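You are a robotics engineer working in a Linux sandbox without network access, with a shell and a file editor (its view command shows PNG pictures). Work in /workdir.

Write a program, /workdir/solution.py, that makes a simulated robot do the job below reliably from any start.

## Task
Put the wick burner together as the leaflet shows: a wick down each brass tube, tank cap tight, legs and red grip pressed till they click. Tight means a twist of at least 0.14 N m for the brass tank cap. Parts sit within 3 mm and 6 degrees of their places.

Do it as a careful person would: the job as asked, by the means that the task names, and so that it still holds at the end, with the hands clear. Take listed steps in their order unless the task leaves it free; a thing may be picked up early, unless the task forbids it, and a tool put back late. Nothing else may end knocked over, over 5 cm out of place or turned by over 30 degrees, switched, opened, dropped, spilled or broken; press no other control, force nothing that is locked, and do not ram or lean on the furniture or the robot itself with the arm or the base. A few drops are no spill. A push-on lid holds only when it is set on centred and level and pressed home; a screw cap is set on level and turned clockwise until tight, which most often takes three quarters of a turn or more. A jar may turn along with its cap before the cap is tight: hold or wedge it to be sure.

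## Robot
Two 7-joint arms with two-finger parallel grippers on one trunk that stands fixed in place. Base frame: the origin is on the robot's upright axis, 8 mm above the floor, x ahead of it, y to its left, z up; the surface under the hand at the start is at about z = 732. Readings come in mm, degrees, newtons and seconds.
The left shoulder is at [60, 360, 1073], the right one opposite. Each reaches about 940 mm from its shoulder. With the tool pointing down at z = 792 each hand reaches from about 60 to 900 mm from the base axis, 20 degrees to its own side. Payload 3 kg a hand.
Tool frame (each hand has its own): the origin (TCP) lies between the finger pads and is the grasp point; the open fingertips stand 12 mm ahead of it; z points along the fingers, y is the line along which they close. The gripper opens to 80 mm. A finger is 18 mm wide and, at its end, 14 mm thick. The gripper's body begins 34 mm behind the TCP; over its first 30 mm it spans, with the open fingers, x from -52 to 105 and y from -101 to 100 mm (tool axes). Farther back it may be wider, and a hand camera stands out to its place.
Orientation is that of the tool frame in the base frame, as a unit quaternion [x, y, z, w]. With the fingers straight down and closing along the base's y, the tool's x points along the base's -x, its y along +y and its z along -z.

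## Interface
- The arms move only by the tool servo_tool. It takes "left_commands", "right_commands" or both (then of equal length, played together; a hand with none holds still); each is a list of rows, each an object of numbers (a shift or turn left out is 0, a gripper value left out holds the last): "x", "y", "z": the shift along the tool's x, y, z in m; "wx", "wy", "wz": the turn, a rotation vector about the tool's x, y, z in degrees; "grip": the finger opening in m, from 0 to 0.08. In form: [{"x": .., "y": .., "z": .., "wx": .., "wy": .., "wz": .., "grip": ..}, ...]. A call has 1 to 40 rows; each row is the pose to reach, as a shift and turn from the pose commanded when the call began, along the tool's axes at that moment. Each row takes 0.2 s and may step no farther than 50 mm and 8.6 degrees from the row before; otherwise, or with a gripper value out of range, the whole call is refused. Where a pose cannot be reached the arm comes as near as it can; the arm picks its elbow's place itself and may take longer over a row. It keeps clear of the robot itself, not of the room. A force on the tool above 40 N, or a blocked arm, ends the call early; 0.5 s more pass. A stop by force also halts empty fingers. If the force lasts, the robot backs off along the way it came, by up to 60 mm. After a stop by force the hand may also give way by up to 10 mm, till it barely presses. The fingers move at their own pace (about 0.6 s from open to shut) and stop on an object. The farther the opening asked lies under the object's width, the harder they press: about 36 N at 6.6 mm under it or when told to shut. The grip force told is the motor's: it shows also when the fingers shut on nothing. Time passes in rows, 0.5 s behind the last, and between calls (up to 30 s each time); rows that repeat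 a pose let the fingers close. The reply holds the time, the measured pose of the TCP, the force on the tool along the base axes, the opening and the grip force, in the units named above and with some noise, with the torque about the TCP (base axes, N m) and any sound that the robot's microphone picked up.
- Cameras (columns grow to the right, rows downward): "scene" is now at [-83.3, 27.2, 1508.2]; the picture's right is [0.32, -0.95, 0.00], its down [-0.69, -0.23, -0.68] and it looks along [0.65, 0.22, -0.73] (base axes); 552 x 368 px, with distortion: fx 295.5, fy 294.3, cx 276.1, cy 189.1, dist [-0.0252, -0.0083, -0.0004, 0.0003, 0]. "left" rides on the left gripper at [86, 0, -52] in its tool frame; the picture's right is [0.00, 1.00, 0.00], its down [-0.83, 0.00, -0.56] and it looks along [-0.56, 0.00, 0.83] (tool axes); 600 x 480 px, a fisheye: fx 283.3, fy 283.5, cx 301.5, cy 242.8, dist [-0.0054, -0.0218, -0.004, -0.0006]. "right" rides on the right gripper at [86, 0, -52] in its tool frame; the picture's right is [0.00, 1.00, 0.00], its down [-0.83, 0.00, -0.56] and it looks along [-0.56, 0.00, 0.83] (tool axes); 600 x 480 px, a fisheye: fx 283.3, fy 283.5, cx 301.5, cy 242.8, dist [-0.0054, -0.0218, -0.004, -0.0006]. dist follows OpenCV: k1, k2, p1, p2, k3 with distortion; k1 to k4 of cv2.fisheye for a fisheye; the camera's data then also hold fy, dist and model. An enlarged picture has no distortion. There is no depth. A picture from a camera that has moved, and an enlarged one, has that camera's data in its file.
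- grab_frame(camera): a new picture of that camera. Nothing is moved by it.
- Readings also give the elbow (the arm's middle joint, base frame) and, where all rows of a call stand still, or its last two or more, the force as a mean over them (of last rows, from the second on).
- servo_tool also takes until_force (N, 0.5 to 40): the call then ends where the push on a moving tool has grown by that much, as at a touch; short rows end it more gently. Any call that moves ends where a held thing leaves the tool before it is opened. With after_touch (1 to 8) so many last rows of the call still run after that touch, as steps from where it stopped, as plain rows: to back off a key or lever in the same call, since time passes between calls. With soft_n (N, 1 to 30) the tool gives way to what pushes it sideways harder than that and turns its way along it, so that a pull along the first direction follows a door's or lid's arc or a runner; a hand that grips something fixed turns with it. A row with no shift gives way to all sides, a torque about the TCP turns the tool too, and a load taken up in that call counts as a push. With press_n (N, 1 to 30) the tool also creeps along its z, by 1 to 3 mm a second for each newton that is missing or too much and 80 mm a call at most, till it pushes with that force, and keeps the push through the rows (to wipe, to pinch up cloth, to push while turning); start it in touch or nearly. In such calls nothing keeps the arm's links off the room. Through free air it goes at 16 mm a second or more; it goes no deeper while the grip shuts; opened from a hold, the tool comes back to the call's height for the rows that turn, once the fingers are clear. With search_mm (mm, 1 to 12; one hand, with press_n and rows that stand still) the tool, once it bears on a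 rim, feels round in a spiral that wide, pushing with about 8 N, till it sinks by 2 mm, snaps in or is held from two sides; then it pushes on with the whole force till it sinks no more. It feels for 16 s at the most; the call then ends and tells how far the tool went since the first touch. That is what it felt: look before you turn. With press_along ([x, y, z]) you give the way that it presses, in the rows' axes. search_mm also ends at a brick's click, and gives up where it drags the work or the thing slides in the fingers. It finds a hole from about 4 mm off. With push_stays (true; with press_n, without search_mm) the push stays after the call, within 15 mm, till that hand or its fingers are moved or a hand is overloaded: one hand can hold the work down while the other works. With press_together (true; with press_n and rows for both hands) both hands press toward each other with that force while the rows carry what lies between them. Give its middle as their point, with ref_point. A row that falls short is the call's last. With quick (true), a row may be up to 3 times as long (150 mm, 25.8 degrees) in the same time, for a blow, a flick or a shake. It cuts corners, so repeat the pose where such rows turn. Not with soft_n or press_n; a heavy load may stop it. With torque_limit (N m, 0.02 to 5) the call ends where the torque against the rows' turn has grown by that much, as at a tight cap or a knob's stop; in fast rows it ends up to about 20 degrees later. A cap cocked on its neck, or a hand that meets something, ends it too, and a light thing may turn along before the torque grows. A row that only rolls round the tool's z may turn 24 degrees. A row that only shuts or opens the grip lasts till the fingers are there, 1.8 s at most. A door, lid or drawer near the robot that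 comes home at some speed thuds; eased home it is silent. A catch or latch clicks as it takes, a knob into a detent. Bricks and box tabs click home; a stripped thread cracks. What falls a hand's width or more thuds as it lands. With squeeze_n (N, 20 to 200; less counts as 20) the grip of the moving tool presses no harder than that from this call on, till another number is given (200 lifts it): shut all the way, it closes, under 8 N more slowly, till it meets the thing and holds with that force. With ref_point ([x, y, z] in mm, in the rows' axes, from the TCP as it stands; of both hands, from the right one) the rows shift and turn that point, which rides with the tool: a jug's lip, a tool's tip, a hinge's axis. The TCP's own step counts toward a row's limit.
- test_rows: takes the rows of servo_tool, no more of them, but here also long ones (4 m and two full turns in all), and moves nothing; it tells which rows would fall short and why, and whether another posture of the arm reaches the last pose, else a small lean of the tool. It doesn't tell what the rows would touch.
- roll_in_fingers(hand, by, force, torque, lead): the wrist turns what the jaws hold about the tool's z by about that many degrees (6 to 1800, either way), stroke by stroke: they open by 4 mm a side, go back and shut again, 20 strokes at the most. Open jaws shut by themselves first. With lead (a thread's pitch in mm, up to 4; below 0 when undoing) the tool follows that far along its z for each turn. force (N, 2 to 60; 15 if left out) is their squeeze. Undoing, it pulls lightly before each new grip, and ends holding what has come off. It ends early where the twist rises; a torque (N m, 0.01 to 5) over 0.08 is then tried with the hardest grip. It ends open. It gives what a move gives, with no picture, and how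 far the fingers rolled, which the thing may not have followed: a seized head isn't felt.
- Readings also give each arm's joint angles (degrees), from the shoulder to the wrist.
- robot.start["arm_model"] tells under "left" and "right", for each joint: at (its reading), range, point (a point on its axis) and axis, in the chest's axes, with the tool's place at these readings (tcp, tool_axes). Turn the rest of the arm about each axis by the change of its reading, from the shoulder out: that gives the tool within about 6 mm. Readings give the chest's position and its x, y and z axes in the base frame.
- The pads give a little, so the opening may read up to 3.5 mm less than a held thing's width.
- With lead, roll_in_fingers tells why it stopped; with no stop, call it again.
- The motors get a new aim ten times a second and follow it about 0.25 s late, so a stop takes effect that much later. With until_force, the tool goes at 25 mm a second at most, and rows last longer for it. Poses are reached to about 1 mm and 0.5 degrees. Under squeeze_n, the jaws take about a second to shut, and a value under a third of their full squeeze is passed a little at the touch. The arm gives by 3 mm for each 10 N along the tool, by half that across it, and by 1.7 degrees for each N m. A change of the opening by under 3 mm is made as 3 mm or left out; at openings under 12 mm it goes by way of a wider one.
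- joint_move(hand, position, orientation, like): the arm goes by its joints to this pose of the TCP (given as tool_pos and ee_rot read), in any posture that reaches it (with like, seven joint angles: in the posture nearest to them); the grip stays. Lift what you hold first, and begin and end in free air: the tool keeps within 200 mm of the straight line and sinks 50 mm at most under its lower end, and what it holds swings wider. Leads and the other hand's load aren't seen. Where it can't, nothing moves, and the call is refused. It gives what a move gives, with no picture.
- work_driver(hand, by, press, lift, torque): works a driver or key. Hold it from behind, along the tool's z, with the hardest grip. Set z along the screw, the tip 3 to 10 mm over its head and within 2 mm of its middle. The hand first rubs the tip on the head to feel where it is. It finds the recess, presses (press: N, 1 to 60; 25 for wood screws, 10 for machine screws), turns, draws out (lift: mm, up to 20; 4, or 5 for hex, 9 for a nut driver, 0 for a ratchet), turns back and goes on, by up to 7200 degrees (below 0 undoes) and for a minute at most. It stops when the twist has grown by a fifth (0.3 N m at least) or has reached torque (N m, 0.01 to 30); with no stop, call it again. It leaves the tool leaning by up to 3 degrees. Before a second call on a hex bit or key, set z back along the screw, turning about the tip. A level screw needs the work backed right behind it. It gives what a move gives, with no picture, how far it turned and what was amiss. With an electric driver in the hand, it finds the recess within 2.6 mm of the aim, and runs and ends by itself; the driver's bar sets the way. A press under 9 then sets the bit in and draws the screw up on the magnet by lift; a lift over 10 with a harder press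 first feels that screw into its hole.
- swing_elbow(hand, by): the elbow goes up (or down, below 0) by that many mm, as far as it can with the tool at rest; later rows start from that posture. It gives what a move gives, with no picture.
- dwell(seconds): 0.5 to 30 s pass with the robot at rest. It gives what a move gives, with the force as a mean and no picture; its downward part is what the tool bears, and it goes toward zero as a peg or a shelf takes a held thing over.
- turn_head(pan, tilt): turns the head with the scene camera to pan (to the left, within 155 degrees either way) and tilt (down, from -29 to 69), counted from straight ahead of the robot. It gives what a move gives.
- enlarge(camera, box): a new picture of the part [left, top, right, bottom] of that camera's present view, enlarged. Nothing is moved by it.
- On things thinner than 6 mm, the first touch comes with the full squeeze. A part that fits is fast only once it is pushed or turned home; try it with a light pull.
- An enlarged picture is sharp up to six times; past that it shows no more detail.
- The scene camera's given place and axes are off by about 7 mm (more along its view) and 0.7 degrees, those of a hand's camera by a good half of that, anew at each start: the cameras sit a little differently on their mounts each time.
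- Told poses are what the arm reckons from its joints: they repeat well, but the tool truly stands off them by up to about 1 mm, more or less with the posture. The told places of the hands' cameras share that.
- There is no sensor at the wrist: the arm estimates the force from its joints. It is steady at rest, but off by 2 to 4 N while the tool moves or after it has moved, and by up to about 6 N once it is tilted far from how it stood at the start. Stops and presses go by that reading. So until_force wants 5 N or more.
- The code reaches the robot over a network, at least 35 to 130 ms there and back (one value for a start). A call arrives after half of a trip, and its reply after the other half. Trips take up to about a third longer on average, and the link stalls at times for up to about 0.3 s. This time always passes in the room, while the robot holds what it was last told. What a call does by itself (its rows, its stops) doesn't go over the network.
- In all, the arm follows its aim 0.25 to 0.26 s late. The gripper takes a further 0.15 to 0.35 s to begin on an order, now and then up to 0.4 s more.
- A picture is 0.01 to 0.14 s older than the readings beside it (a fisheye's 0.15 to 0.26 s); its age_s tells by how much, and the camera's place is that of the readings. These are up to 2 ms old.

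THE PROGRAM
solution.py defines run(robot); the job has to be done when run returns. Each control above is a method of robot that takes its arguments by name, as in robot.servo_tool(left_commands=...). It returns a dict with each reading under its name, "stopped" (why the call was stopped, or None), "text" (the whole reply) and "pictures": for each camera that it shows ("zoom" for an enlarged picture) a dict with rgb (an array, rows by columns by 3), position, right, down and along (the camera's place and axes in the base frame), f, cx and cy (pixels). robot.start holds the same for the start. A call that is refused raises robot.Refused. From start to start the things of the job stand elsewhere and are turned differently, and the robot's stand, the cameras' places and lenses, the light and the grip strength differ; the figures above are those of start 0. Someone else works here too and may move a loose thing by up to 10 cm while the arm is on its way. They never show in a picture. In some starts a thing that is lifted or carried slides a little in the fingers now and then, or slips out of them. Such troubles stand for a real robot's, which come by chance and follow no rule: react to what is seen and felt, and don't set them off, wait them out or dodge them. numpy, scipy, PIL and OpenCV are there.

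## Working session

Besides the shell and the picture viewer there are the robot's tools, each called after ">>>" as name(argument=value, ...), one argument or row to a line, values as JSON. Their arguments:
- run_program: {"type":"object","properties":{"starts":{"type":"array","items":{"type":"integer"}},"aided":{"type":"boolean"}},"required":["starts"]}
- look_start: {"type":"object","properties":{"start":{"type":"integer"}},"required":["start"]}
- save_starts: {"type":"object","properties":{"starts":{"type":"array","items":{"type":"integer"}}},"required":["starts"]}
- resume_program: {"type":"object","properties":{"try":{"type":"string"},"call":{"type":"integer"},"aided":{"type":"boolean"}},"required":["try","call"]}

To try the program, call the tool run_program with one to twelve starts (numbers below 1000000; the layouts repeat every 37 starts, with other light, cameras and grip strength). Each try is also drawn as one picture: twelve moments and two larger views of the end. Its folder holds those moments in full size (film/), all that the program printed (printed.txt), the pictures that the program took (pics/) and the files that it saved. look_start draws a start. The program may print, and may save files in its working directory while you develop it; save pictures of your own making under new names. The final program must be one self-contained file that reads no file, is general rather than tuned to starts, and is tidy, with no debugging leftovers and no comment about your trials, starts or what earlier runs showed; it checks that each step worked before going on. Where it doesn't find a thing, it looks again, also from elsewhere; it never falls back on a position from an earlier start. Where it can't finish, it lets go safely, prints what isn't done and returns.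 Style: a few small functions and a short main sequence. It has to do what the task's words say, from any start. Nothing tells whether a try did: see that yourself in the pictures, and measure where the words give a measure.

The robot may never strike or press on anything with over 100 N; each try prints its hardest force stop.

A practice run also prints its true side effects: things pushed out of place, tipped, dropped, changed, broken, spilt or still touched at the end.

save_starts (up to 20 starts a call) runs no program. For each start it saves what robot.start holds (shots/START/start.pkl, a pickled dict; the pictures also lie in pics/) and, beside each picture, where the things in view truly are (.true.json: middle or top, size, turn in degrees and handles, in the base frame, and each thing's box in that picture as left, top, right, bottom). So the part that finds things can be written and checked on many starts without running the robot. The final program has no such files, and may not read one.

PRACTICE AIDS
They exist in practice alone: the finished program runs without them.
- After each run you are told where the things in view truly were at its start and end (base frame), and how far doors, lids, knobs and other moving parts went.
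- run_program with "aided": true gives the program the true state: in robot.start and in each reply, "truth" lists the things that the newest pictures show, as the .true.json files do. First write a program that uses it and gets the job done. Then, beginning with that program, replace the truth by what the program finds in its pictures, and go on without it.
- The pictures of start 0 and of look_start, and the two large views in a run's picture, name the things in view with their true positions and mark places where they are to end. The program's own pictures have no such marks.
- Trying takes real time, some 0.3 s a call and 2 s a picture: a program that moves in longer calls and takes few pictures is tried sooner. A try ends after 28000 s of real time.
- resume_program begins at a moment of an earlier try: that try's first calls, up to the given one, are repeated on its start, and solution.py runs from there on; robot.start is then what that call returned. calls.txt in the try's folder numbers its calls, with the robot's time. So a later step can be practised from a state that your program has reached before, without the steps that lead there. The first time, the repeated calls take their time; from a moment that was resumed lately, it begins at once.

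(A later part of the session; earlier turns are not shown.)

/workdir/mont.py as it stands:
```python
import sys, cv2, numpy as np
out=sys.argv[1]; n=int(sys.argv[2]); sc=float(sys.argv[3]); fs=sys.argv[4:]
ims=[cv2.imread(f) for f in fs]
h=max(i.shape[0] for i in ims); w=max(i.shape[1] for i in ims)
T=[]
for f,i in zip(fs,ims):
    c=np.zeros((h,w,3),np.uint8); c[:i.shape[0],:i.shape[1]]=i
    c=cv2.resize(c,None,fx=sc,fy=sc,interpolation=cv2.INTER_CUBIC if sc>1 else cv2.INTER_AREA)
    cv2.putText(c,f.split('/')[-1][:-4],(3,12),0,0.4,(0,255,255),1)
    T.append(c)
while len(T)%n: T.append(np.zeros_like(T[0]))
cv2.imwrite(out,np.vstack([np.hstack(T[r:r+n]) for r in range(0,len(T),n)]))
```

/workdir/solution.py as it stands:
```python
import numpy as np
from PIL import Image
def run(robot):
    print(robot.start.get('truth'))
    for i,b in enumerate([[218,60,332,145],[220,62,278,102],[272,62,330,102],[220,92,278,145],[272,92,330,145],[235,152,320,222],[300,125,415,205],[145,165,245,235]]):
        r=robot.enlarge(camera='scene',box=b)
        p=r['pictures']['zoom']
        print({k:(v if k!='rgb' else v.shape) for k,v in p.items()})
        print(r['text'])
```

View /workdir/v/a.png

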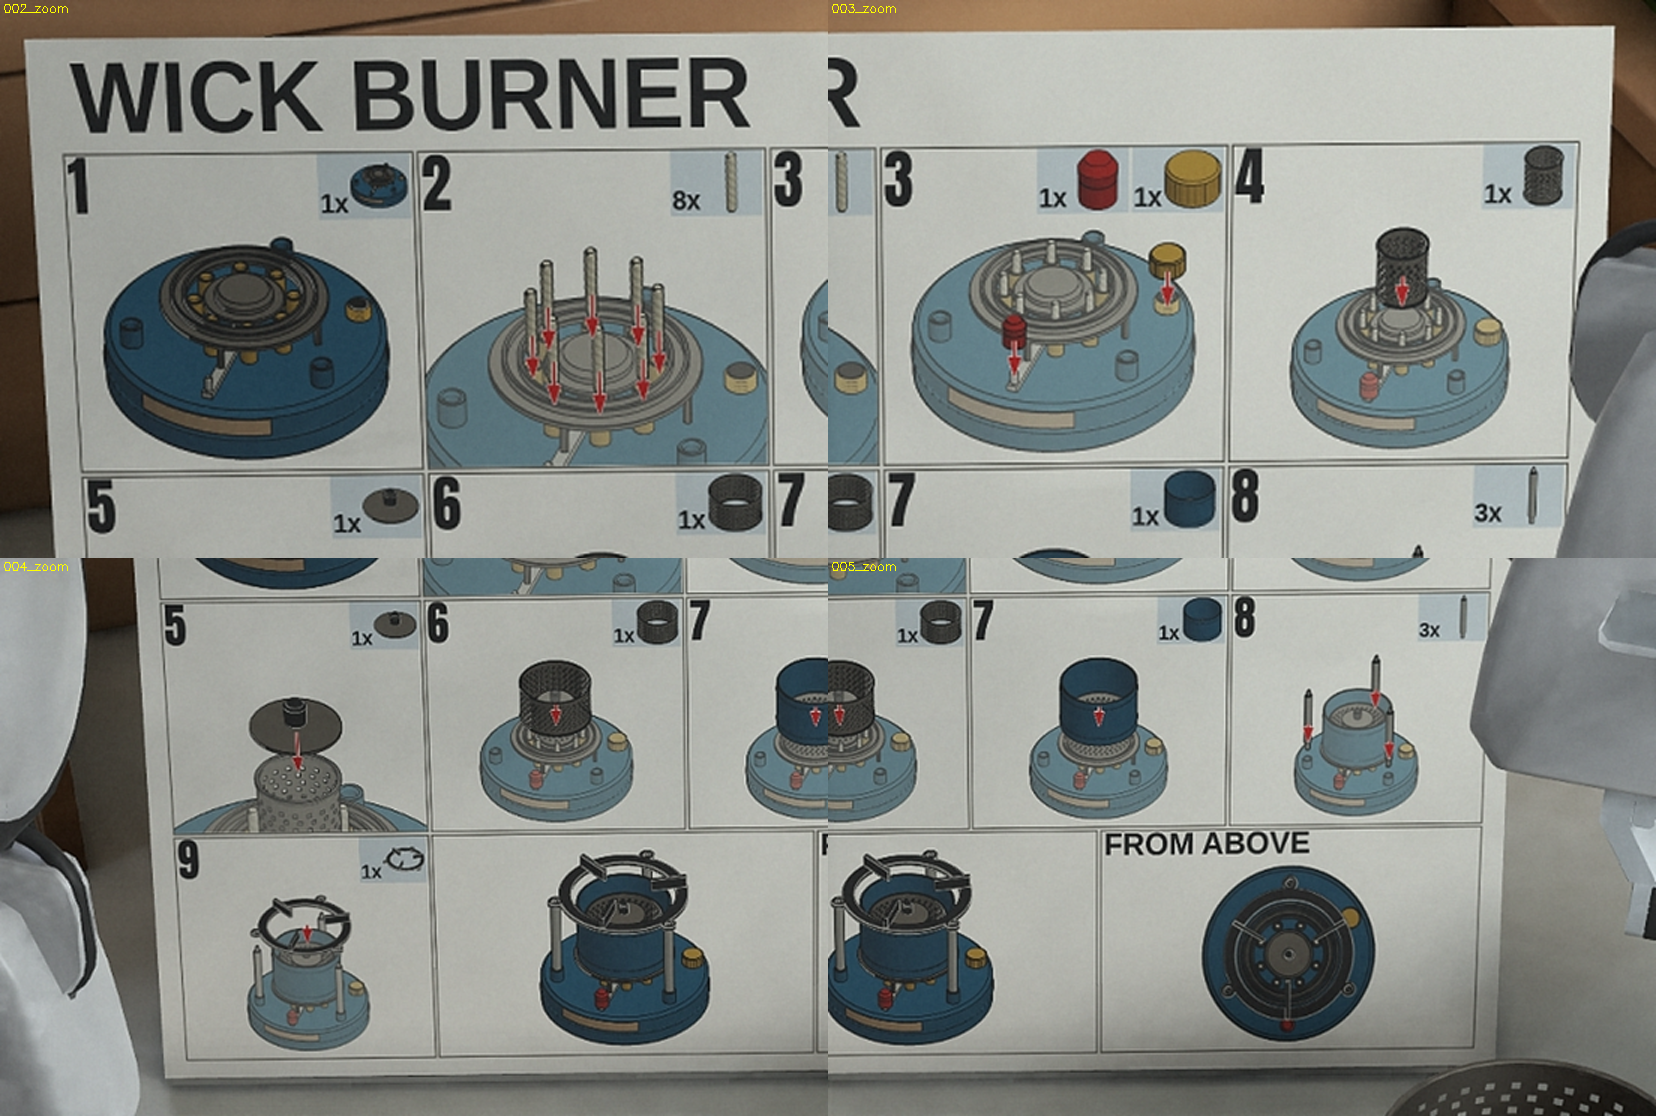

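View /workdir/v/b.png

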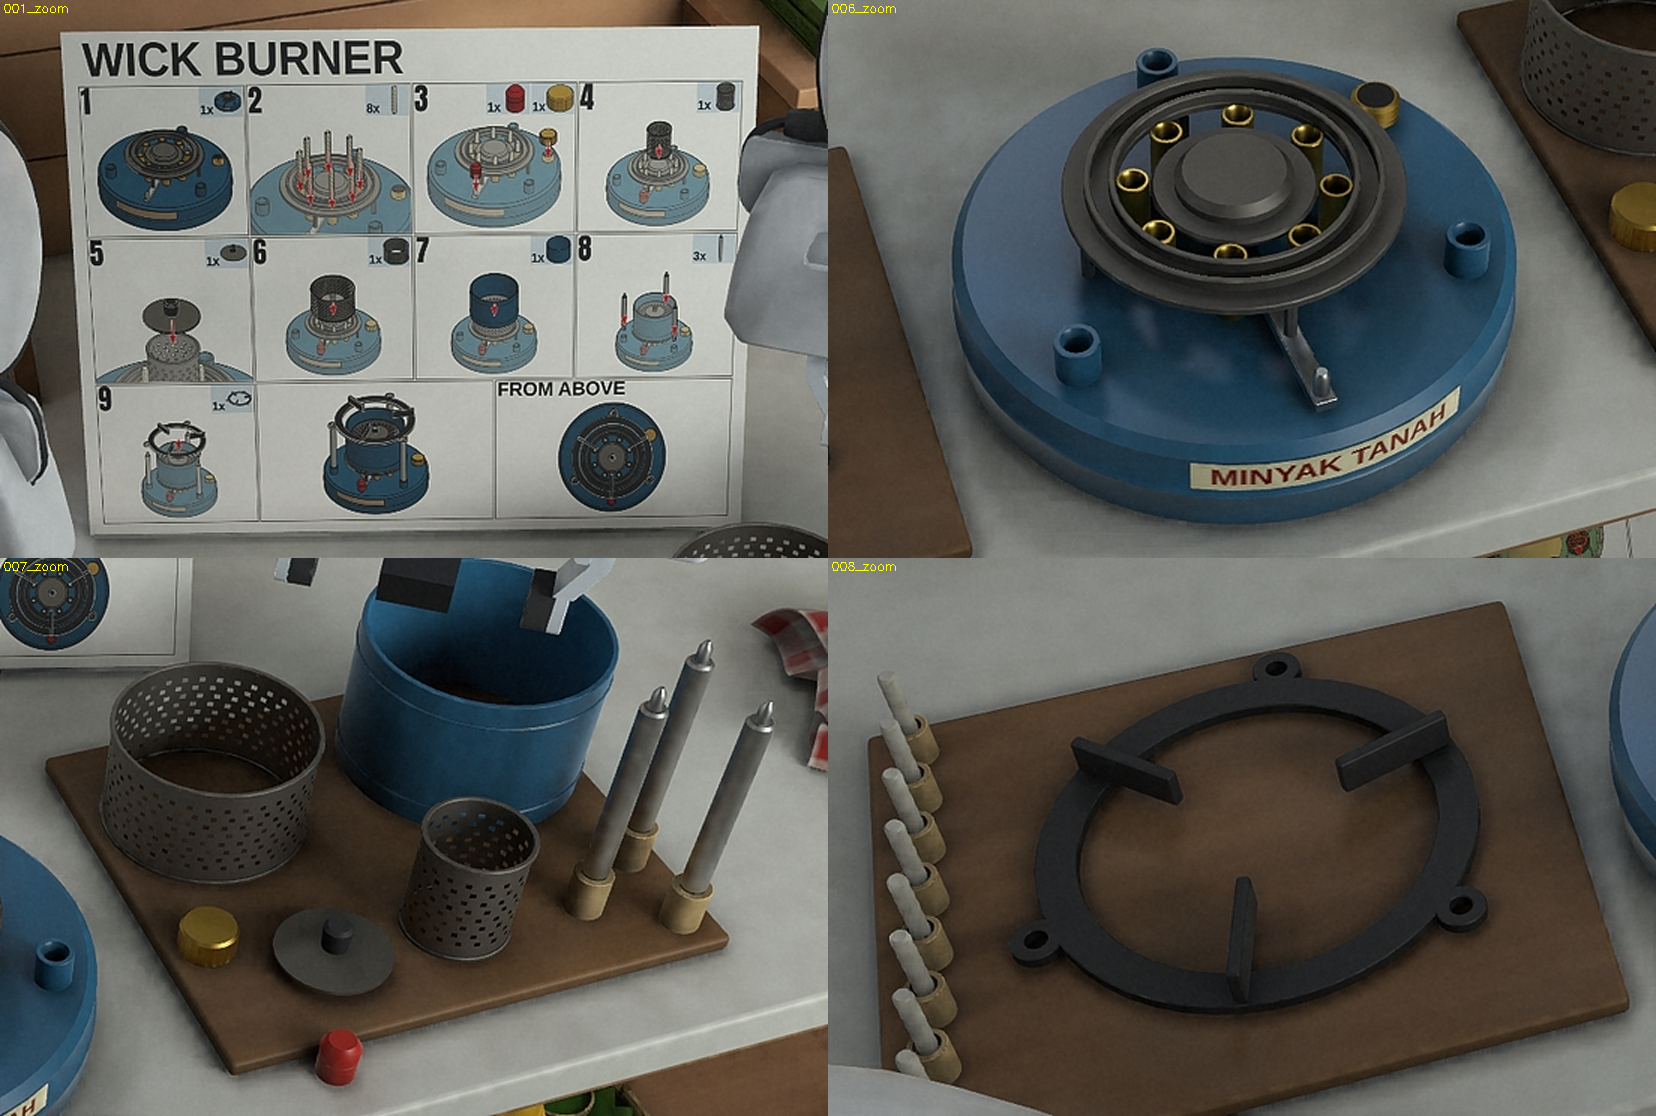

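```bash
cd /workdir; cat > lay.py <<'E'
import json,pickle,numpy as np
def things(s):
    T={}
    for c in ['scene','left','right']:
        for t in json.load(open(f'/workdir/shots/{s}/pics/000_{c}.true.json'))['things']:
            T[(t['name'],tuple(t['centre']))]=t
    return list(T.values())
def start(s): return pickle.load(open(f'/workdir/shots/{s}/start.pkl','rb'))
E
python3 - <<'E'
import sys; sys.path.insert(0,'/workdir')
from lay import *
L=np.array([60,360]);R=np.array([60,-360])
def d(t): 
    c=np.array(t['centre'][:2]); return '%3d/%3d'%(np.linalg.norm(c-L),np.linalg.norm(c-R))
for s in range(37):
    T=things(s); g=lambda n:[t for t in T if n in t['name']]
    print('%2d'%s,'tank',d(g('tank')[0]),'w',d(g('cotton')[0]),d(g('cotton')[-1]),'ring',d(g('pan')[0]),'jack',d(g('jacket')[0])[-3:],'large',d(g('large')[0])[-3:],'leg',d(g('leg')[1])[-3:])
print()
for s in range(37):
    T=things(s); g=lambda n:[t for t in T if n in t['name']]
    a=np.radians(g('cotton')[0]['yaw']); w=np.array(g('cotton')[-1]['centre'][:2])-g('cotton')[0]['centre'][:2]; a=np.arctan2(w[1],w[0]); Rm=np.array([[np.cos(a),np.sin(a)],[-np.sin(a),np.cos(a)]]); o=np.array(g('tank')[0]['centre'][:2]); z=g('tank')[0]['foot_top_z'][0]
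    f=lambda t:'%4d,%4d,%d'%(*(Rm@(np.array(t['centre'][:2])-o)),t['foot_top_z'][0]-z)
    print('%2d'%s,'%4d'%((g('tank')[0]['yaw']-np.degrees(a))%360),*[n[:3]+f(g(n)[0]) for n in ['cotton','pan','small','large','jacket','flame','leg']], int(g('pan')[0]['yaw']-np.degrees(a))%120, max(t['tilt'] for t in T))
E
```

```text
 0 tank 543/813 w 281/920 491/1092 ring 424/945 jack 904 large 875 leg 814
 1 tank 863/644 w 520/734 721/891 ring 687/710 jack 700 large 662 leg 630
 2 tank 882/698 w 549/784 755/937 ring 750/838 jack 707 large 681 leg 630
 3 tank 757/748 w 503/918 712/1054 ring 609/877 jack 688 large 696 leg 591
 4 tank 727/748 w 519/955 727/1083 ring 676/939 jack 668 large 690 leg 566
 5 tank 797/669 w 450/772 649/934 ring 552/740 jack 750 large 716 leg 678
 6 tank 923/597 w 607/699 809/855 ring 716/621 jack 685 large 641 leg 620
 7 tank 689/684 w 546/959 753/1079 ring 658/885 jack 655 large 655 leg 521
 8 tank 903/606 w 585/720 787/875 ring 747/694 jack 709 large 647 leg 618
 9 tank 929/647 w 576/705 775/867 ring 745/689 jack 757 large 707 leg 694
10 tank 940/671 w 566/701 762/866 ring 738/690 jack 728 large 681 leg 665
11 tank 867/661 w 555/768 756/933 ring 751/802 jack 756 large 721 leg 683
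12 tank 820/702 w 462/782 668/931 ring 659/780 jack 735 large 702 leg 661
13 tank 906/657 w 518/694 711/858 ring 647/649 jack 727 large 678 leg 664
14 tank 964/670 w 581/698 779/860 ring 813/749 jack 734 large 685 leg 670
15 tank 810/577 w 505/736 705/893 ring 645/702 jack 704 large 667 leg 634
16 tank 838/637 w 536/781 743/926 ring 750/778 jack 664 large 642 leg 586
17 tank 844/703 w 491/775 691/939 ring 630/747 jack 763 large 728 leg 690
18 tank 941/586 w 609/679 806/842 ring 802/699 jack 660 large 620 leg 593
19 tank 776/709 w 439/817 643/974 ring 598/792 jack 780 large 750 leg 703
20 tank 805/695 w 499/809 702/969 ring 678/816 jack 722 large 700 leg 642
21 tank 941/673 w 563/683 755/851 ring 693/637 jack 742 large 689 leg 682
22 tank 752/693 w 580/933 787/1049 ring 698/884 jack 592 large 621 leg 489
23 tank 791/757 w 465/847 672/1000 ring 616/817 jack 770 large 726 leg 659
24 tank 882/568 w 596/729 803/867 ring 805/730 jack 607 large 578 leg 534
25 tank 739/748 w 519/945 727/1070 ring 621/876 jack 642 large 665 leg 539
26 tank 903/630 w 558/733 763/874 ring 642/663 jack 674 large 638 leg 605
27 tank 885/741 w 521/783 719/953 ring 655/723 jack 811 large 771 leg 742
28 tank 874/579 w 604/743 812/888 ring 753/700 jack 640 large 611 leg 566
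29 tank 812/751 w 465/813 670/973 ring 627/793 jack 759 large 732 leg 681
30 tank 896/682 w 507/715 698/885 ring 720/766 jack 804 large 727 leg 715
31 tank 894/752 w 531/775 727/948 ring 672/762 jack 822 large 787 leg 749
32 tank 830/659 w 503/779 707/931 ring 699/771 jack 694 large 667 leg 617
33 tank 895/667 w 551/760 756/911 ring 743/749 jack 715 large 682 leg 642
34 tank 747/704 w 512/894 722/1029 ring 590/816 jack 697 large 679 leg 574
35 tank 888/673 w 520/732 716/896 ring 678/713 jack 744 large 705 leg 674
36 tank 892/600 w 550/705 753/849 ring 710/664 jack 649 large 615 leg 579

 0  272 cot -77, 409,10 pan  42, 270,10 sma -43,-321,10 lar  75,-231,10 jac  78,-392,10 fla -49,-246,10 leg -79,-436,18 18 0
 1  269 cot-132, 417,10 pan -27, 251,10 sma-119,-330,10 lar  20,-224,10 jac  18,-374,10 fla-103,-239,10 leg-134,-429,18 60 0
 2  183 cot-154, 417,10 pan  18, 299,10 sma-195,-354,-2 lar   1,-224,10 jac   0,-374,10 fla-123,-238,10 leg-153,-429,18 62 13
 3  263 cot-141, 425,10 pan -44, 287,10 sma-107,-306,10 lar  12,-216,10 jac  11,-366,10 fla-112,-231,10 leg-142,-422,18 119 0
 4  266 cot-129, 425,10 pan  30, 272,10 sma -95,-306,10 lar  24,-217,10 jac  22,-367,10 fla-100,-231,10 leg-131,-421,18 56 0
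 5  272 cot-106, 433,10 pan -51, 315,10 sma -99,-307,10 lar  48,-208,10 jac  45,-358,10 fla -76,-223,10 leg-106,-413,18 89 0
 6  270 cot-116, 416,10 pan -74, 247,10 sma -92,-324,10 lar  40,-224,10 jac  39,-374,10 fla -84,-240,10 leg-112,-430,18 94 0
 7  271 cot -80, 431,10 pan  41, 252,10 sma-123,-343,-2 lar  74,-210,10 jac 102,-373,10 fla -50,-225,10 leg -80,-414,18 36 13
 8  275 cot-115, 424,10 pan  -9, 258,10 sma -77,-307,10 lar  42,-217,10 jac  58,-383,10 fla -82,-232,10 leg-112,-423,18 60 0
 9  274 cot-143, 417,10 pan -38, 251,10 sma -63,-319,10 lar  51,-223,10 jac  56,-373,10 fla -72,-244,10 leg -93,-435,18 59 0
10  268 cot-159, 418,10 pan -55, 252,10 sma-126,-313,10 lar  -5,-223,10 jac  -8,-373,10 fla-130,-238,10 leg-160,-428,18 59 0
11  268 cot -91, 420,10 pan  56, 271,10 sma-133,-361,-2 lar  59,-212,10 jac  57,-362,10 fla -76,-253,10 leg -96,-418,18 54 14
12  272 cot-177, 414,10 pan -29, 247,10 sma-156,-343,-1 lar  23,-229,10 jac  33,-379,10 fla-125,-253,10 leg-115,-445,18 31 17
13  269 cot-153, 428,10 pan -96, 278,10 sma-112,-297,10 lar   6,-205,10 jac   5,-355,10 fla-117,-222,10 leg-145,-412,18 42 0
14  181 cot-172, 428,10 pan   5, 264,10 sma-115,-305,10 lar   2,-212,10 jac   3,-362,10 fla-122,-230,10 leg-149,-420,18 81 0
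15  183 cot -63, 428,10 pan  18, 278,10 sma-103,-356,-1 lar  92,-213,10 jac  91,-363,10 fla -31,-228,10 leg -61,-418,18 104 13
16  271 cot-124, 423,10 pan  41, 238,10 sma -87,-308,10 lar  32,-218,10 jac  31,-367,10 fla -92,-233,10 leg-122,-423,18 89 0
17  269 cot-131, 425,10 pan -52, 273,10 sma -96,-307,10 lar  24,-216,10 jac  22,-367,10 fla-101,-231,10 leg-130,-422,18 107 0
18  263 cot -97, 431,10 pan  38, 274,10 sma-114,-283,10 lar  13,-204,10 jac  -2,-354,10 fla-154,-203,10 leg-160,-395,18 69 0
19  269 cot-124, 433,10 pan -20, 267,10 sma -59,-305,10 lar  56,-211,10 jac  60,-361,10 fla -66,-231,10 leg -90,-421,18 60 0
20  265 cot-103, 414,10 pan  26, 256,10 sma-104,-308,10 lar  19,-223,10 jac  11,-373,10 fla-106,-233,10 leg-143,-422,18 77 0
21  270 cot-163, 406,10 pan-109, 250,10 sma-193,-337,-2 lar  -7,-235,10 jac  -9,-385,10 fla-132,-251,10 leg-162,-440,18 38 19
22  274 cot-122, 415,10 pan   7, 269,10 sma -86,-315,10 lar  33,-226,10 jac  31,-376,10 fla -91,-241,10 leg-121,-430,18 76 0
23  267 cot-156, 413,10 pan -51, 247,10 sma-121,-318,10 lar  -1,-228,10 jac  21,-390,10 fla-125,-243,10 leg-156,-433,18 60 0
24  270 cot-119, 421,10 pan  51, 254,10 sma -85,-309,10 lar  34,-219,10 jac  32,-370,10 fla -90,-234,10 leg-119,-424,18 113 0
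25  267 cot-149, 420,10 pan -44, 254,10 sma-116,-310,10 lar   4,-220,10 jac   1,-371,10 fla-121,-235,10 leg-150,-425,18 59 0
26  278 cot-172, 426,10 pan-126, 293,10 sma -87,-310,10 lar  26,-211,10 jac  34,-361,10 fla -97,-235,10 leg-112,-427,18 38 0
27  271 cot-140, 429,10 pan -91, 246,10 sma -95,-303,10 lar  22,-209,10 jac  24,-359,10 fla-102,-228,10 leg-126,-419,18 26 0
28  263 cot -97, 417,10 pan   6, 250,10 sma -64,-314,10 lar  55,-224,10 jac  53,-374,10 fla -69,-239,10 leg-100,-429,18 59 0
29  178 cot-159, 409,10 pan -54, 243,10 sma-122,-322,10 lar  -2,-232,10 jac  -4,-382,10 fla-127,-247,10 leg-157,-438,18 60 0
30  182 cot-139, 434,10 pan  17, 282,10 sma -94,-299,10 lar  24,-207,10 jac  52,-358,10 fla -99,-224,10 leg-127,-415,18 119 0
31  267 cot-144, 414,10 pan -65, 267,10 sma-102,-317,10 lar  21,-233,10 jac  11,-382,10 fla-103,-241,10 leg-143,-429,18 28 0
32  272 cot-127, 428,10 pan  13, 249,10 sma -94,-303,10 lar  24,-214,10 jac  23,-364,10 fla -99,-228,10 leg-130,-418,18 87 0
33  273 cot-155, 430,10 pan -17, 254,10 sma -89,-306,10 lar  28,-212,10 jac  31,-362,10 fla -96,-231,10 leg-120,-422,18 84 0
34  175 cot-117, 417,10 pan -55, 263,10 sma -78,-307,10 lar  43,-218,10 jac  66,-378,10 fla -82,-232,10 leg-114,-422,18 25 0
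35  268 cot-136, 430,10 pan -44, 271,10 sma-149,-313,10 lar  23,-210,10 jac  17,-359,10 fla-102,-222,10 leg-136,-412,18 18 0
36  264 cot-153, 420,10 pan -48, 253,10 sma -96,-310,10 lar  24,-222,10 jac  20,-372,10 fla-100,-235,10 leg-132,-425,18 59 0
```

```bash
cd /workdir
cat > x0.py <<'E'
import numpy as np, cv2, pickle
from scipy.spatial.transform import Rotation as Rot
def tool_rot(head, tilt=0.0):
    return (Rot.from_euler('z', head, degrees=True)*Rot.from_euler('y', 180+tilt, degrees=True)).as_matrix()
def project(p, P):
    d=(np.asarray(P,float)-p['position'])@np.array([p['right'],p['down'],p['along']]).T
    x,y=d[...,0]/d[...,2],d[...,1]/d[...,2]
    if p.get('model')=='fisheye':
        r=np.hypot(d[...,0],d[...,1])+1e-9; t=np.arctan2(r,d[...,2]); k=p['dist']
        s=t*(1+k[0]*t**2+k[1]*t**4+k[2]*t**6+k[3]*t**8)/r; x,y=d[...,0]*s,d[...,1]*s
    elif p.get('model')=='radial':
        k=p['dist']; r2=x*x+y*y; s=1+k[0]*r2+k[1]*r2*r2; x,y=x*s,y*s
    return np.stack([p['cx']+p['f']*x,p['cy']+p.get('fy',p['f'])*y],-1)
class X:
    def __init__(s,robot): s.r=robot; s.st=dict(robot.start)
    def upd(s,r): s.st.update(r); return r
    def pose(s,h): return np.array(s.st[h+'_tool_pos'],float), Rot.from_quat(s.st[h+'_ee_rot']).as_matrix()
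    def move(s,h,pos,R=None,step=40,grip=None,hold=0,**kw):
        p0,R0=s.pose(h)
        if R is None: R=R0
        d=R0.T@(np.array(pos,float)-p0); w=Rot.from_matrix(R0.T@R).as_rotvec(degrees=True)
        n=int(max(1,np.ceil(np.linalg.norm(d)/step),np.ceil(np.linalg.norm(w)/8)))
        rows=[dict(zip(['x','y','z','wx','wy','wz'],map(float,np.r_[d/1000,w]*min(i,n)/n))) for i in range(1,n+1+hold)]
        if grip is not None: rows[0]['grip']=grip/1000
        r=s.upd(s.r.servo_tool(**{h+'_commands':rows},**kw))
        print('move',h,np.round(pos,1),'->',r[h+'_tool_pos'],'rot err',np.round(Rot.from_matrix(s.pose(h)[1]@R.T).as_rotvec(degrees=True),2),r[h+'_wrist_force'],r[h+'_opening'],r['stopped'],list(r['pictures']),r['time'],r[h+'_joint angles'])
        return r
    def look(s,h,target,dist,head,tilt):
        R=tool_rot(head,tilt); cam=np.array(target)-dist*R@np.array([-.563,0,.826])
        return s.move(h,cam-R@np.array([86,0,-52.]),R)
    def frame(s,h): return s.r.grab_frame(camera=h)['pictures'][h]
    def zoom(s,h,p,P,half):
        u,v=project(p,P); return s.r.enlarge(camera=h,box=[int(u-half*1.25),int(v-half),int(u+half*1.25),int(v+half)])['pictures']['zoom']
E
cat x0.py > solution.py; cat >> solution.py <<'E'
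def run(robot):
    x=X(robot)
    T=[t for t in robot.start['truth'] if 'tank' in t['name']][0]
    c=np.array(T['centre']); c[2]+=30
    h='right'
    for head,tilt,dist in [(0,34,260),(70,15,230),(-50,0,230),(10,-15,260)]:
        r=x.look(h,c,dist,head,tilt); print(r['text'])
        p=x.frame(h)
        z=x.zoom(h,p,c,150); print({k:(v if k!='rgb' else v.shape) for k,v in z.items()})
        z=x.zoom(h,p,c,70); print({k:(v if k!='rgb' else v.shape) for k,v in z.items()})
    x.look(h,c+[-30,-300,-50],330,0,34)
    r=robot.grab_frame(camera=h); print(r['text'], r.keys(), r['truth'])
    p=r['pictures'][h]
    r=x.move(h,x.pose(h)[0],grip=7); print(r['text'])
    p=x.frame(h)
    z=x.zoom(h,p,x.pose(h)[0],80); print({k:(v if k!='rgb' else v.shape) for k,v in z.items()})
    p=x.frame('scene'); x.zoom('scene',p,x.pose('left')[0]+[0,0,40],50)
    print(robot.test_rows(right_commands=[{'x':-0.3}]))
E
```

```text
(no output)
```

>>> run_program(
  starts=[7],
  aided=true,
)

```text
start 7: the program ran to its end; ended at 16 s after 24 calls; force stops 0; side effects: none; picture: runs/004_start7/film.png
truly, at the start (base frame, mm): wick burner tank middle [645.0, -5.0, 789.0], turned -93.0 degrees; cotton wick middle [602.0, 432.0, 780.0], turned -5.0 degrees; cotton wick middle [632.0, 430.0, 780.0], turned -5.0 degrees; cotton wick middle [662.0, 427.0, 780.0], turned -5.0 degrees; cotton wick middle [692.0, 424.0, 780.0], turned -5.0 degrees; cotton wick middle [722.0, 422.0, 780.0], turned -5.0 degrees; cotton wick middle [752.0, 419.0, 780.0], turned -5.0 degrees; cotton wick middle [782.0, 417.0, 780.0], turned -5.0 degrees; cotton wick middle [812.0, 414.0, 780.0], turned -5.0 degrees; small pierced sleeve middle [493.0, -337.0, 783.0], turned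 -112.0 degrees; large pierced sleeve middle [701.0, -221.0, 787.0], turned 175.0 degrees; burner jacket middle [715.0, -386.0, 799.0], turned 8.0 degrees; flame spreader middle [575.0, -225.0, 768.0], turned 175.0 degrees; pan ring middle [708.0, 243.0, 767.0], turned -89.0 degrees; burner leg middle [529.0, -411.0, 832.0], turned 175.0 degrees; burner leg middle [578.0, -416.0, 832.0], turned 175.0 degrees
truly, at the end (base frame, mm): wick burner tank middle [645.0, -5.0, 789.0], turned -93.0 degrees; cotton wick middle [602.0, 432.0, 780.0], turned -5.0 degrees; cotton wick middle [632.0, 430.0, 780.0], turned -5.0 degrees; cotton wick middle [662.0, 427.0, 780.0], turned -5.0 degrees; cotton wick middle [692.0, 424.0, 780.0], turned -5.0 degrees; cotton wick middle [722.0, 422.0, 780.0], turned -5.0 degrees; cotton wick middle [752.0, 419.0, 780.0], turned -5.0 degrees; cotton wick middle [782.0, 417.0, 780.0], turned -5.0 degrees; cotton wick middle [812.0, 414.0, 780.0], turned -5.0 degrees; small pierced sleeve middle [493.0, -337.0, 783.0], turned -112.0 degrees; large pierced sleeve middle [701.0, -221.0, 787.0], turned 175.0 degrees; burner jacket middle [715.0, -386.0, 799.0], turned 8.0 degrees; flame spreader middle [575.0, -225.0, 768.0], turned 175.0 degrees; pan ring middle [708.0, 243.0, 767.0], turned -89.0 degrees; burner leg middle [529.0, -411.0, 832.0], turned 175.0 degrees; burner leg middle [578.0, -416.0, 832.0], turned 175.0 degrees
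lear posture reaches the last pose from here)', 'right hand would fall short': 'row 1 (row 1: the arm is stretched; short by 213.0 mm and 0.0 degrees; no clear posture reaches the last pose from here)', 'truth': [{'name': 'wick burner tank', 'centre': [645.0, -5.0, 789.0], 'size': [244.0, 244.0, 88.0], 'yaw': -93.0, 'tilt': 0, 'foot_top_z': [745.0, 833.0]}, {'name': 'cotton wick', 'centre': [602.0, 432.0, 780.0], 'size': [7.0, 7.0, 50.0], 'yaw': -5.0, 'tilt': 0, 'foot_top_z': [755.0, 805.0]}, {'name': 'cotton wick', 'centre': [632.0, 430.0, 780.0], 'size': [7.0, 7.0, 50.0], 'yaw': -5.0, 'tilt': 0, 'foot_top_z': [755.0, 805.0]}, {'name': 'cotton wick', 'centre': [662.0, 427.0, 780.0], 'size': [7.0, 7.0, 50.0], 'yaw': -5.0, 'tilt': 0, 'foot_top_z': [755.0, 805.0]}, {'name': 'cotton wick', 'centre': [692.0, 424.0, 780.0], 'size': [7.0, 7.0, 50.0], 'yaw': -5.0, 'tilt': 0, 'foot_top_z': [755.0, 805.0]}, {'name': 'cotton wick', 'centre': [722.0, 422.0, 780.0], 'size': [7.0, 7.0, 50.0], 'yaw': -5.0, 'tilt': 0, 'foot_top_z': [755.0, 805.0]}, {'name': 'cotton wick', 'centre': [752.0, 419.0, 780.0], 'size': [7.0, 7.0, 50.0], 'yaw': -5.0, 'tilt': 0, 'foot_top_z': [755.0, 805.0]}, {'name': 'cotton wick', 'centre': [782.0, 417.0, 780.0], 'size': [7.0, 7.0, 50.0], 'yaw': -5.0, 'tilt': 0, 'foot_top_z': [755.0, 805.0]}, {'name': 'cotton wick', 'centre': [812.0, 414.0, 780.0], 'size': [7.0, 7.0, 50.0], 'yaw': -5.0, 'tilt': 0, 'foot_top_z': [755.0, 805.0]}, {'name': 'small pierced sleeve', 'centre': [493.0, -337.0, 783.0], 'size': [59.0, 59.0, 64.0], 'yaw': -112.0, 'tilt': 13, 'foot_top_z': [743.0, 822.0]}, {'name': 'large pierced sleeve', 'centre': [701.0, -221.0, 787.0], 'size': [115.0, 115.0, 64.0], 'yaw': 175.0, 'tilt': 0, 'foot_top_z': [755.0, 819.0]}, {'name': 'burner jacket', 'centre':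 [715.0, -386.0, 799.0], 'size': [137.0, 137.0, 88.0], 'yaw': 8.0, 'tilt': 0, 'foot_top_z': [755.0, 843.0]}, {'name': 'flame spreader', 'centre': [575.0, -225.0, 768.0], 'size': [62.0, 62.0, 27.0], 'yaw': 175.0, 'tilt': 0, 'foot_top_z': [755.0, 782.0]}, {'name': 'pan ring', 'centre': [708.0, 243.0, 767.0], 'size': [194.0, 203.0, 24.0], 'yaw': -89.0, 'tilt': 0, 'foot_top_z': [755.0, 779.0]}, {'name': 'burner leg', 'centre': [529.0, -411.0, 832.0], 'size': [14.0, 14.0, 139.0], 'yaw': 175.0, 'tilt': 0, 'foot_top_z': [763.0, 902.0]}, {'name': 'burner leg', 'centre': [578.0, -416.0, 832.0], 'size': [14.0, 14.0, 139.0], 'yaw': 175.0, 'tilt': 0, 'foot_top_z': [763.0, 902.0]}], 'pictures': {}}
```

```bash
cd /workdir; cut -c1-330 runs/004_start7/printed.txt | awk 'NR<26 || /^move|^\{|dict_keys/'; ls runs/004_start7/pics/*.png | xargs -n1 basename | tr '\n' ' '; python3 mont.py v/a.png 3 1 $(ls runs/004_start7/pics/*zoom*.png | sed -n '1,6p;8,10p')
```

```text
move right [686.   -5.  987.7] -> [676.1, -38.4, 990.1] rot err [ 0.03 -5.04  0.11] [0.2, -0.6, -0.4] 80.0 None [] 2.3 [20.3, 63.8, 11.3, 28.5, 3.1, 114.2, 28.2]
time: 2.3
left_tool_pos: [599.6, 323.3, 1091.3]
left_ee_rot: [0.0, 1.0, 0.0, 0.0]
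left_wrist_force: [-1.0, 0.9, -0.6]
left_ft_torque: [-0.07, -0.12, 0.04]
left_opening: 80.0
left_gripper_force: 0.0
left_joint angles: [3.6, -2.0, 0.3, 117.9, 0.0, 64.2, 3.9]
left_elbow: [131.2, 355.0, 1392.0]
right_tool_pos: [676.1, -38.4, 990.1]
right_ee_rot: [-0.001, 0.968, 0.0, -0.25]
right_wrist_force: [0.2, -0.6, -0.4]
right_ft_torque: [0.08, 0.04, -0.07]
right_opening: 80.0
right_gripper_force: 0.1
right_joint angles: [20.3, 63.8, 11.3, 28.5, 3.1, 114.2, 28.2]
right_elbow: [353.7, -234.0, 1139.9]
right hand out of reach, approached as far as the arm can: row 7 (row 7: the arm is stretched; short by 36.0 mm and 5.0 degrees)
right joints allow a turn about the tool's z of: [90.0, -240.0]
chest position: [0.1, 0.1, 1073.0]
chest axes: [[1.0, 0.0, -0.0001], [0.0, 1.0, 0.0], [0.0001, 0.0, 1.0]]
head pan, tilt: [-0.4, 47.3]
{'position': array([ 626.2,  -39. , 1078.1]), 'right': array([-0.0022,  1.    , -0.0012]), 'down': array([0.996 , 0.0023, 0.0899]), 'along': array([ 0.0899, -0.001 , -0.996 ]), 'f': 308.4, 'cx': 209.1, 'cy': 314.2, 'age_s': 0.207, 'rgb': (600, 600, 3)}
{'position': array([ 626.2,  -39. , 1078.2]), 'right': array([-0.0022,  1.    , -0.0011]), 'down': array([0.996 , 0.0023, 0.0899]), 'along': array([ 8.99e-02, -9.00e-04, -9.96e-01]), 'f': 896.3, 'cx': 165.6, 'cy': 320.9, 'age_s': 0.211, 'rgb': (600, 600, 3)}
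move right [642.8 -10.9 963.5] -> [642.2, -11.2, 963.4] rot err [-0.21  0.3   0.17] [-0.1, 0.0, 0.9] 80.0 None [] 4.9 [19.2, 38.3, 19.3, 78.7, -20.6, 78.7, -27.7]
{'position': array([ 619.6,  -77. , 1037. ]), 'right': array([-0.9404,  0.3401,  0.0061]), 'down': array([0.3236, 0.8893, 0.3231]), 'along': array([ 0.1044,  0.3057, -0.9464]), 'f': 327.2, 'cx': 302.3, 'cy': 295.2, 'age_s': 0.207, 'rgb': (600, 600, 3)}
{'position': array([ 619.5,  -76.8, 1037. ]), 'right': array([-0.9403,  0.3405,  0.006 ]), 'down': array([0.324 , 0.8891, 0.3232]), 'along': array([ 0.1046,  0.3058, -0.9463]), 'f': 917.4, 'cx': 303.4, 'cy': 291.9, 'age_s': 0.211, 'rgb': (600, 600, 3)}
move right [617.   28.3 957. ] -> [616.9, 28.3, 956.5] rot err [ 0.01 -0.26 -0.57] [-1.0, 0.2, 0.3] 80.0 None [] 8.9 [32.0, 29.1, 3.4, 94.9, -2.2, 55.9, 86.7]
{'position': array([ 561.3,   94.3, 1009.3]), 'right': array([0.77 , 0.638, 0.002]), 'down': array([ 0.5256, -0.6361,  0.5648]), 'along': array([ 0.3617, -0.4339, -0.8251]), 'f': 328.3, 'cx': 299.8, 'cy': 301.6, 'age_s': 0.226, 'rgb': (600, 600, 3)}
{'position': array([ 561.3,   94.2, 1009.3]), 'right': array([0.7696, 0.6385, 0.002 ]), 'down': array([ 0.5261, -0.6358,  0.5648]), 'along': array([ 0.362 , -0.4337, -0.8251]), 'f': 918.9, 'cx': 299.8, 'cy': 302.7, 'age_s': 0.197, 'rgb': (600, 600, 3)}
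move right [546.1 -22.4 960.6] -> [546.9, -23.1, 960.2] rot err [0.25 0.14 0.33] [-2.5, 0.4, 0.3] 80.0 None [] 11.3 [26.3, 10.6, 8.9, 126.9, -15.2, 29.8, 36.9]
{'position': array([451.9, -41.6, 989.3]), 'right': array([-0.181 ,  0.9835,  0.0035]), 'down': array([0.6435, 0.1157, 0.7566]), 'along': array([ 0.7437,  0.1391, -0.6539]), 'f': 328.3, 'cx': 299.8, 'cy': 301.6, 'age_s': 0.206, 'rgb': (600, 600, 3)}
{'position': array([452. , -41.5, 989.3]), 'right': array([-0.1805,  0.9836,  0.0035]), 'down': array([0.6437, 0.1154, 0.7565]), 'along': array([ 0.7436,  0.1387, -0.654 ]), 'f': 918.9, 'cx': 299.8, 'cy': 302.7, 'age_s': 0.21, 'rgb': (600, 600, 3)}
move right [ 655.6 -305.  1007.7] -> [655.8, -305.0, 1009.3] rot err [-0.14 -0.03 -0.08] [1.6, 1.2, 2.9] 80.0 None [] 13.8 [4.1, 35.6, 0.4, 74.1, 2.3, 104.2, 4.5]
taken dict_keys(['stopped', 'text', 'taken', 'truth', 'pictures']) [{'name': 'wick burner tank', 'centre': [645.0, -5.0, 789.0], 'size': [244.0, 244.0, 88.0], 'yaw': -93.0, 'tilt': 0, 'foot_top_z': [745.0, 833.0]}, {'name': 'cotton wick', 'centre': [602.0, 432.0, 780.0], 'size': [7.0, 7.0, 50.0], 'yaw': -5.0, 'tilt': 0, 'foot_to
move right [ 655.8 -305.  1009.3] -> [655.0, -304.5, 1009.2] rot err [ 0.    0.11 -0.  ] [1.4, -0.4, 1.7] 6.7 None [] 15.8 [4.1, 35.6, 0.4, 74.1, 2.3, 104.3, 4.6]
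{'position': array([ 613.4, -305. , 1100.9]), 'right': array([ 8.0e-04,  1.0e+00, -4.3e-03]), 'down': array([ 1.e+00, -8.e-04,  5.e-04]), 'along': array([ 5.0e-04, -4.3e-03, -1.0e+00]), 'f': 651.1, 'cx': 291.3, 'cy': -47.7, 'age_s': 0.211, 'rgb': (600, 600, 3)}
{'stopped': None, 'text': 'right hand would fall short: row 1 (row 1: the arm is stretched; short by 213.0 mm and 0.0 degrees; no clear posture reaches the last pose from here)', 'right hand would fall short': 'row 1 (row 1: the arm is stretched; short by 213.0 mm and 0.0 degrees; no clear posture reaches the last pose from here
000_left.png 000_right.png 000_scene.png 002_right.png 003_zoom.png 004_zoom.png 006_right.png 007_zoom.png 009_zoom.png 011_right.png 012_zoom.png 013_zoom.png 016_right.png 017_zoom.png 018_zoom.png 020_right.png 022_right.png 023_zoom.png 024_scene.png 025_zoom.png 
```

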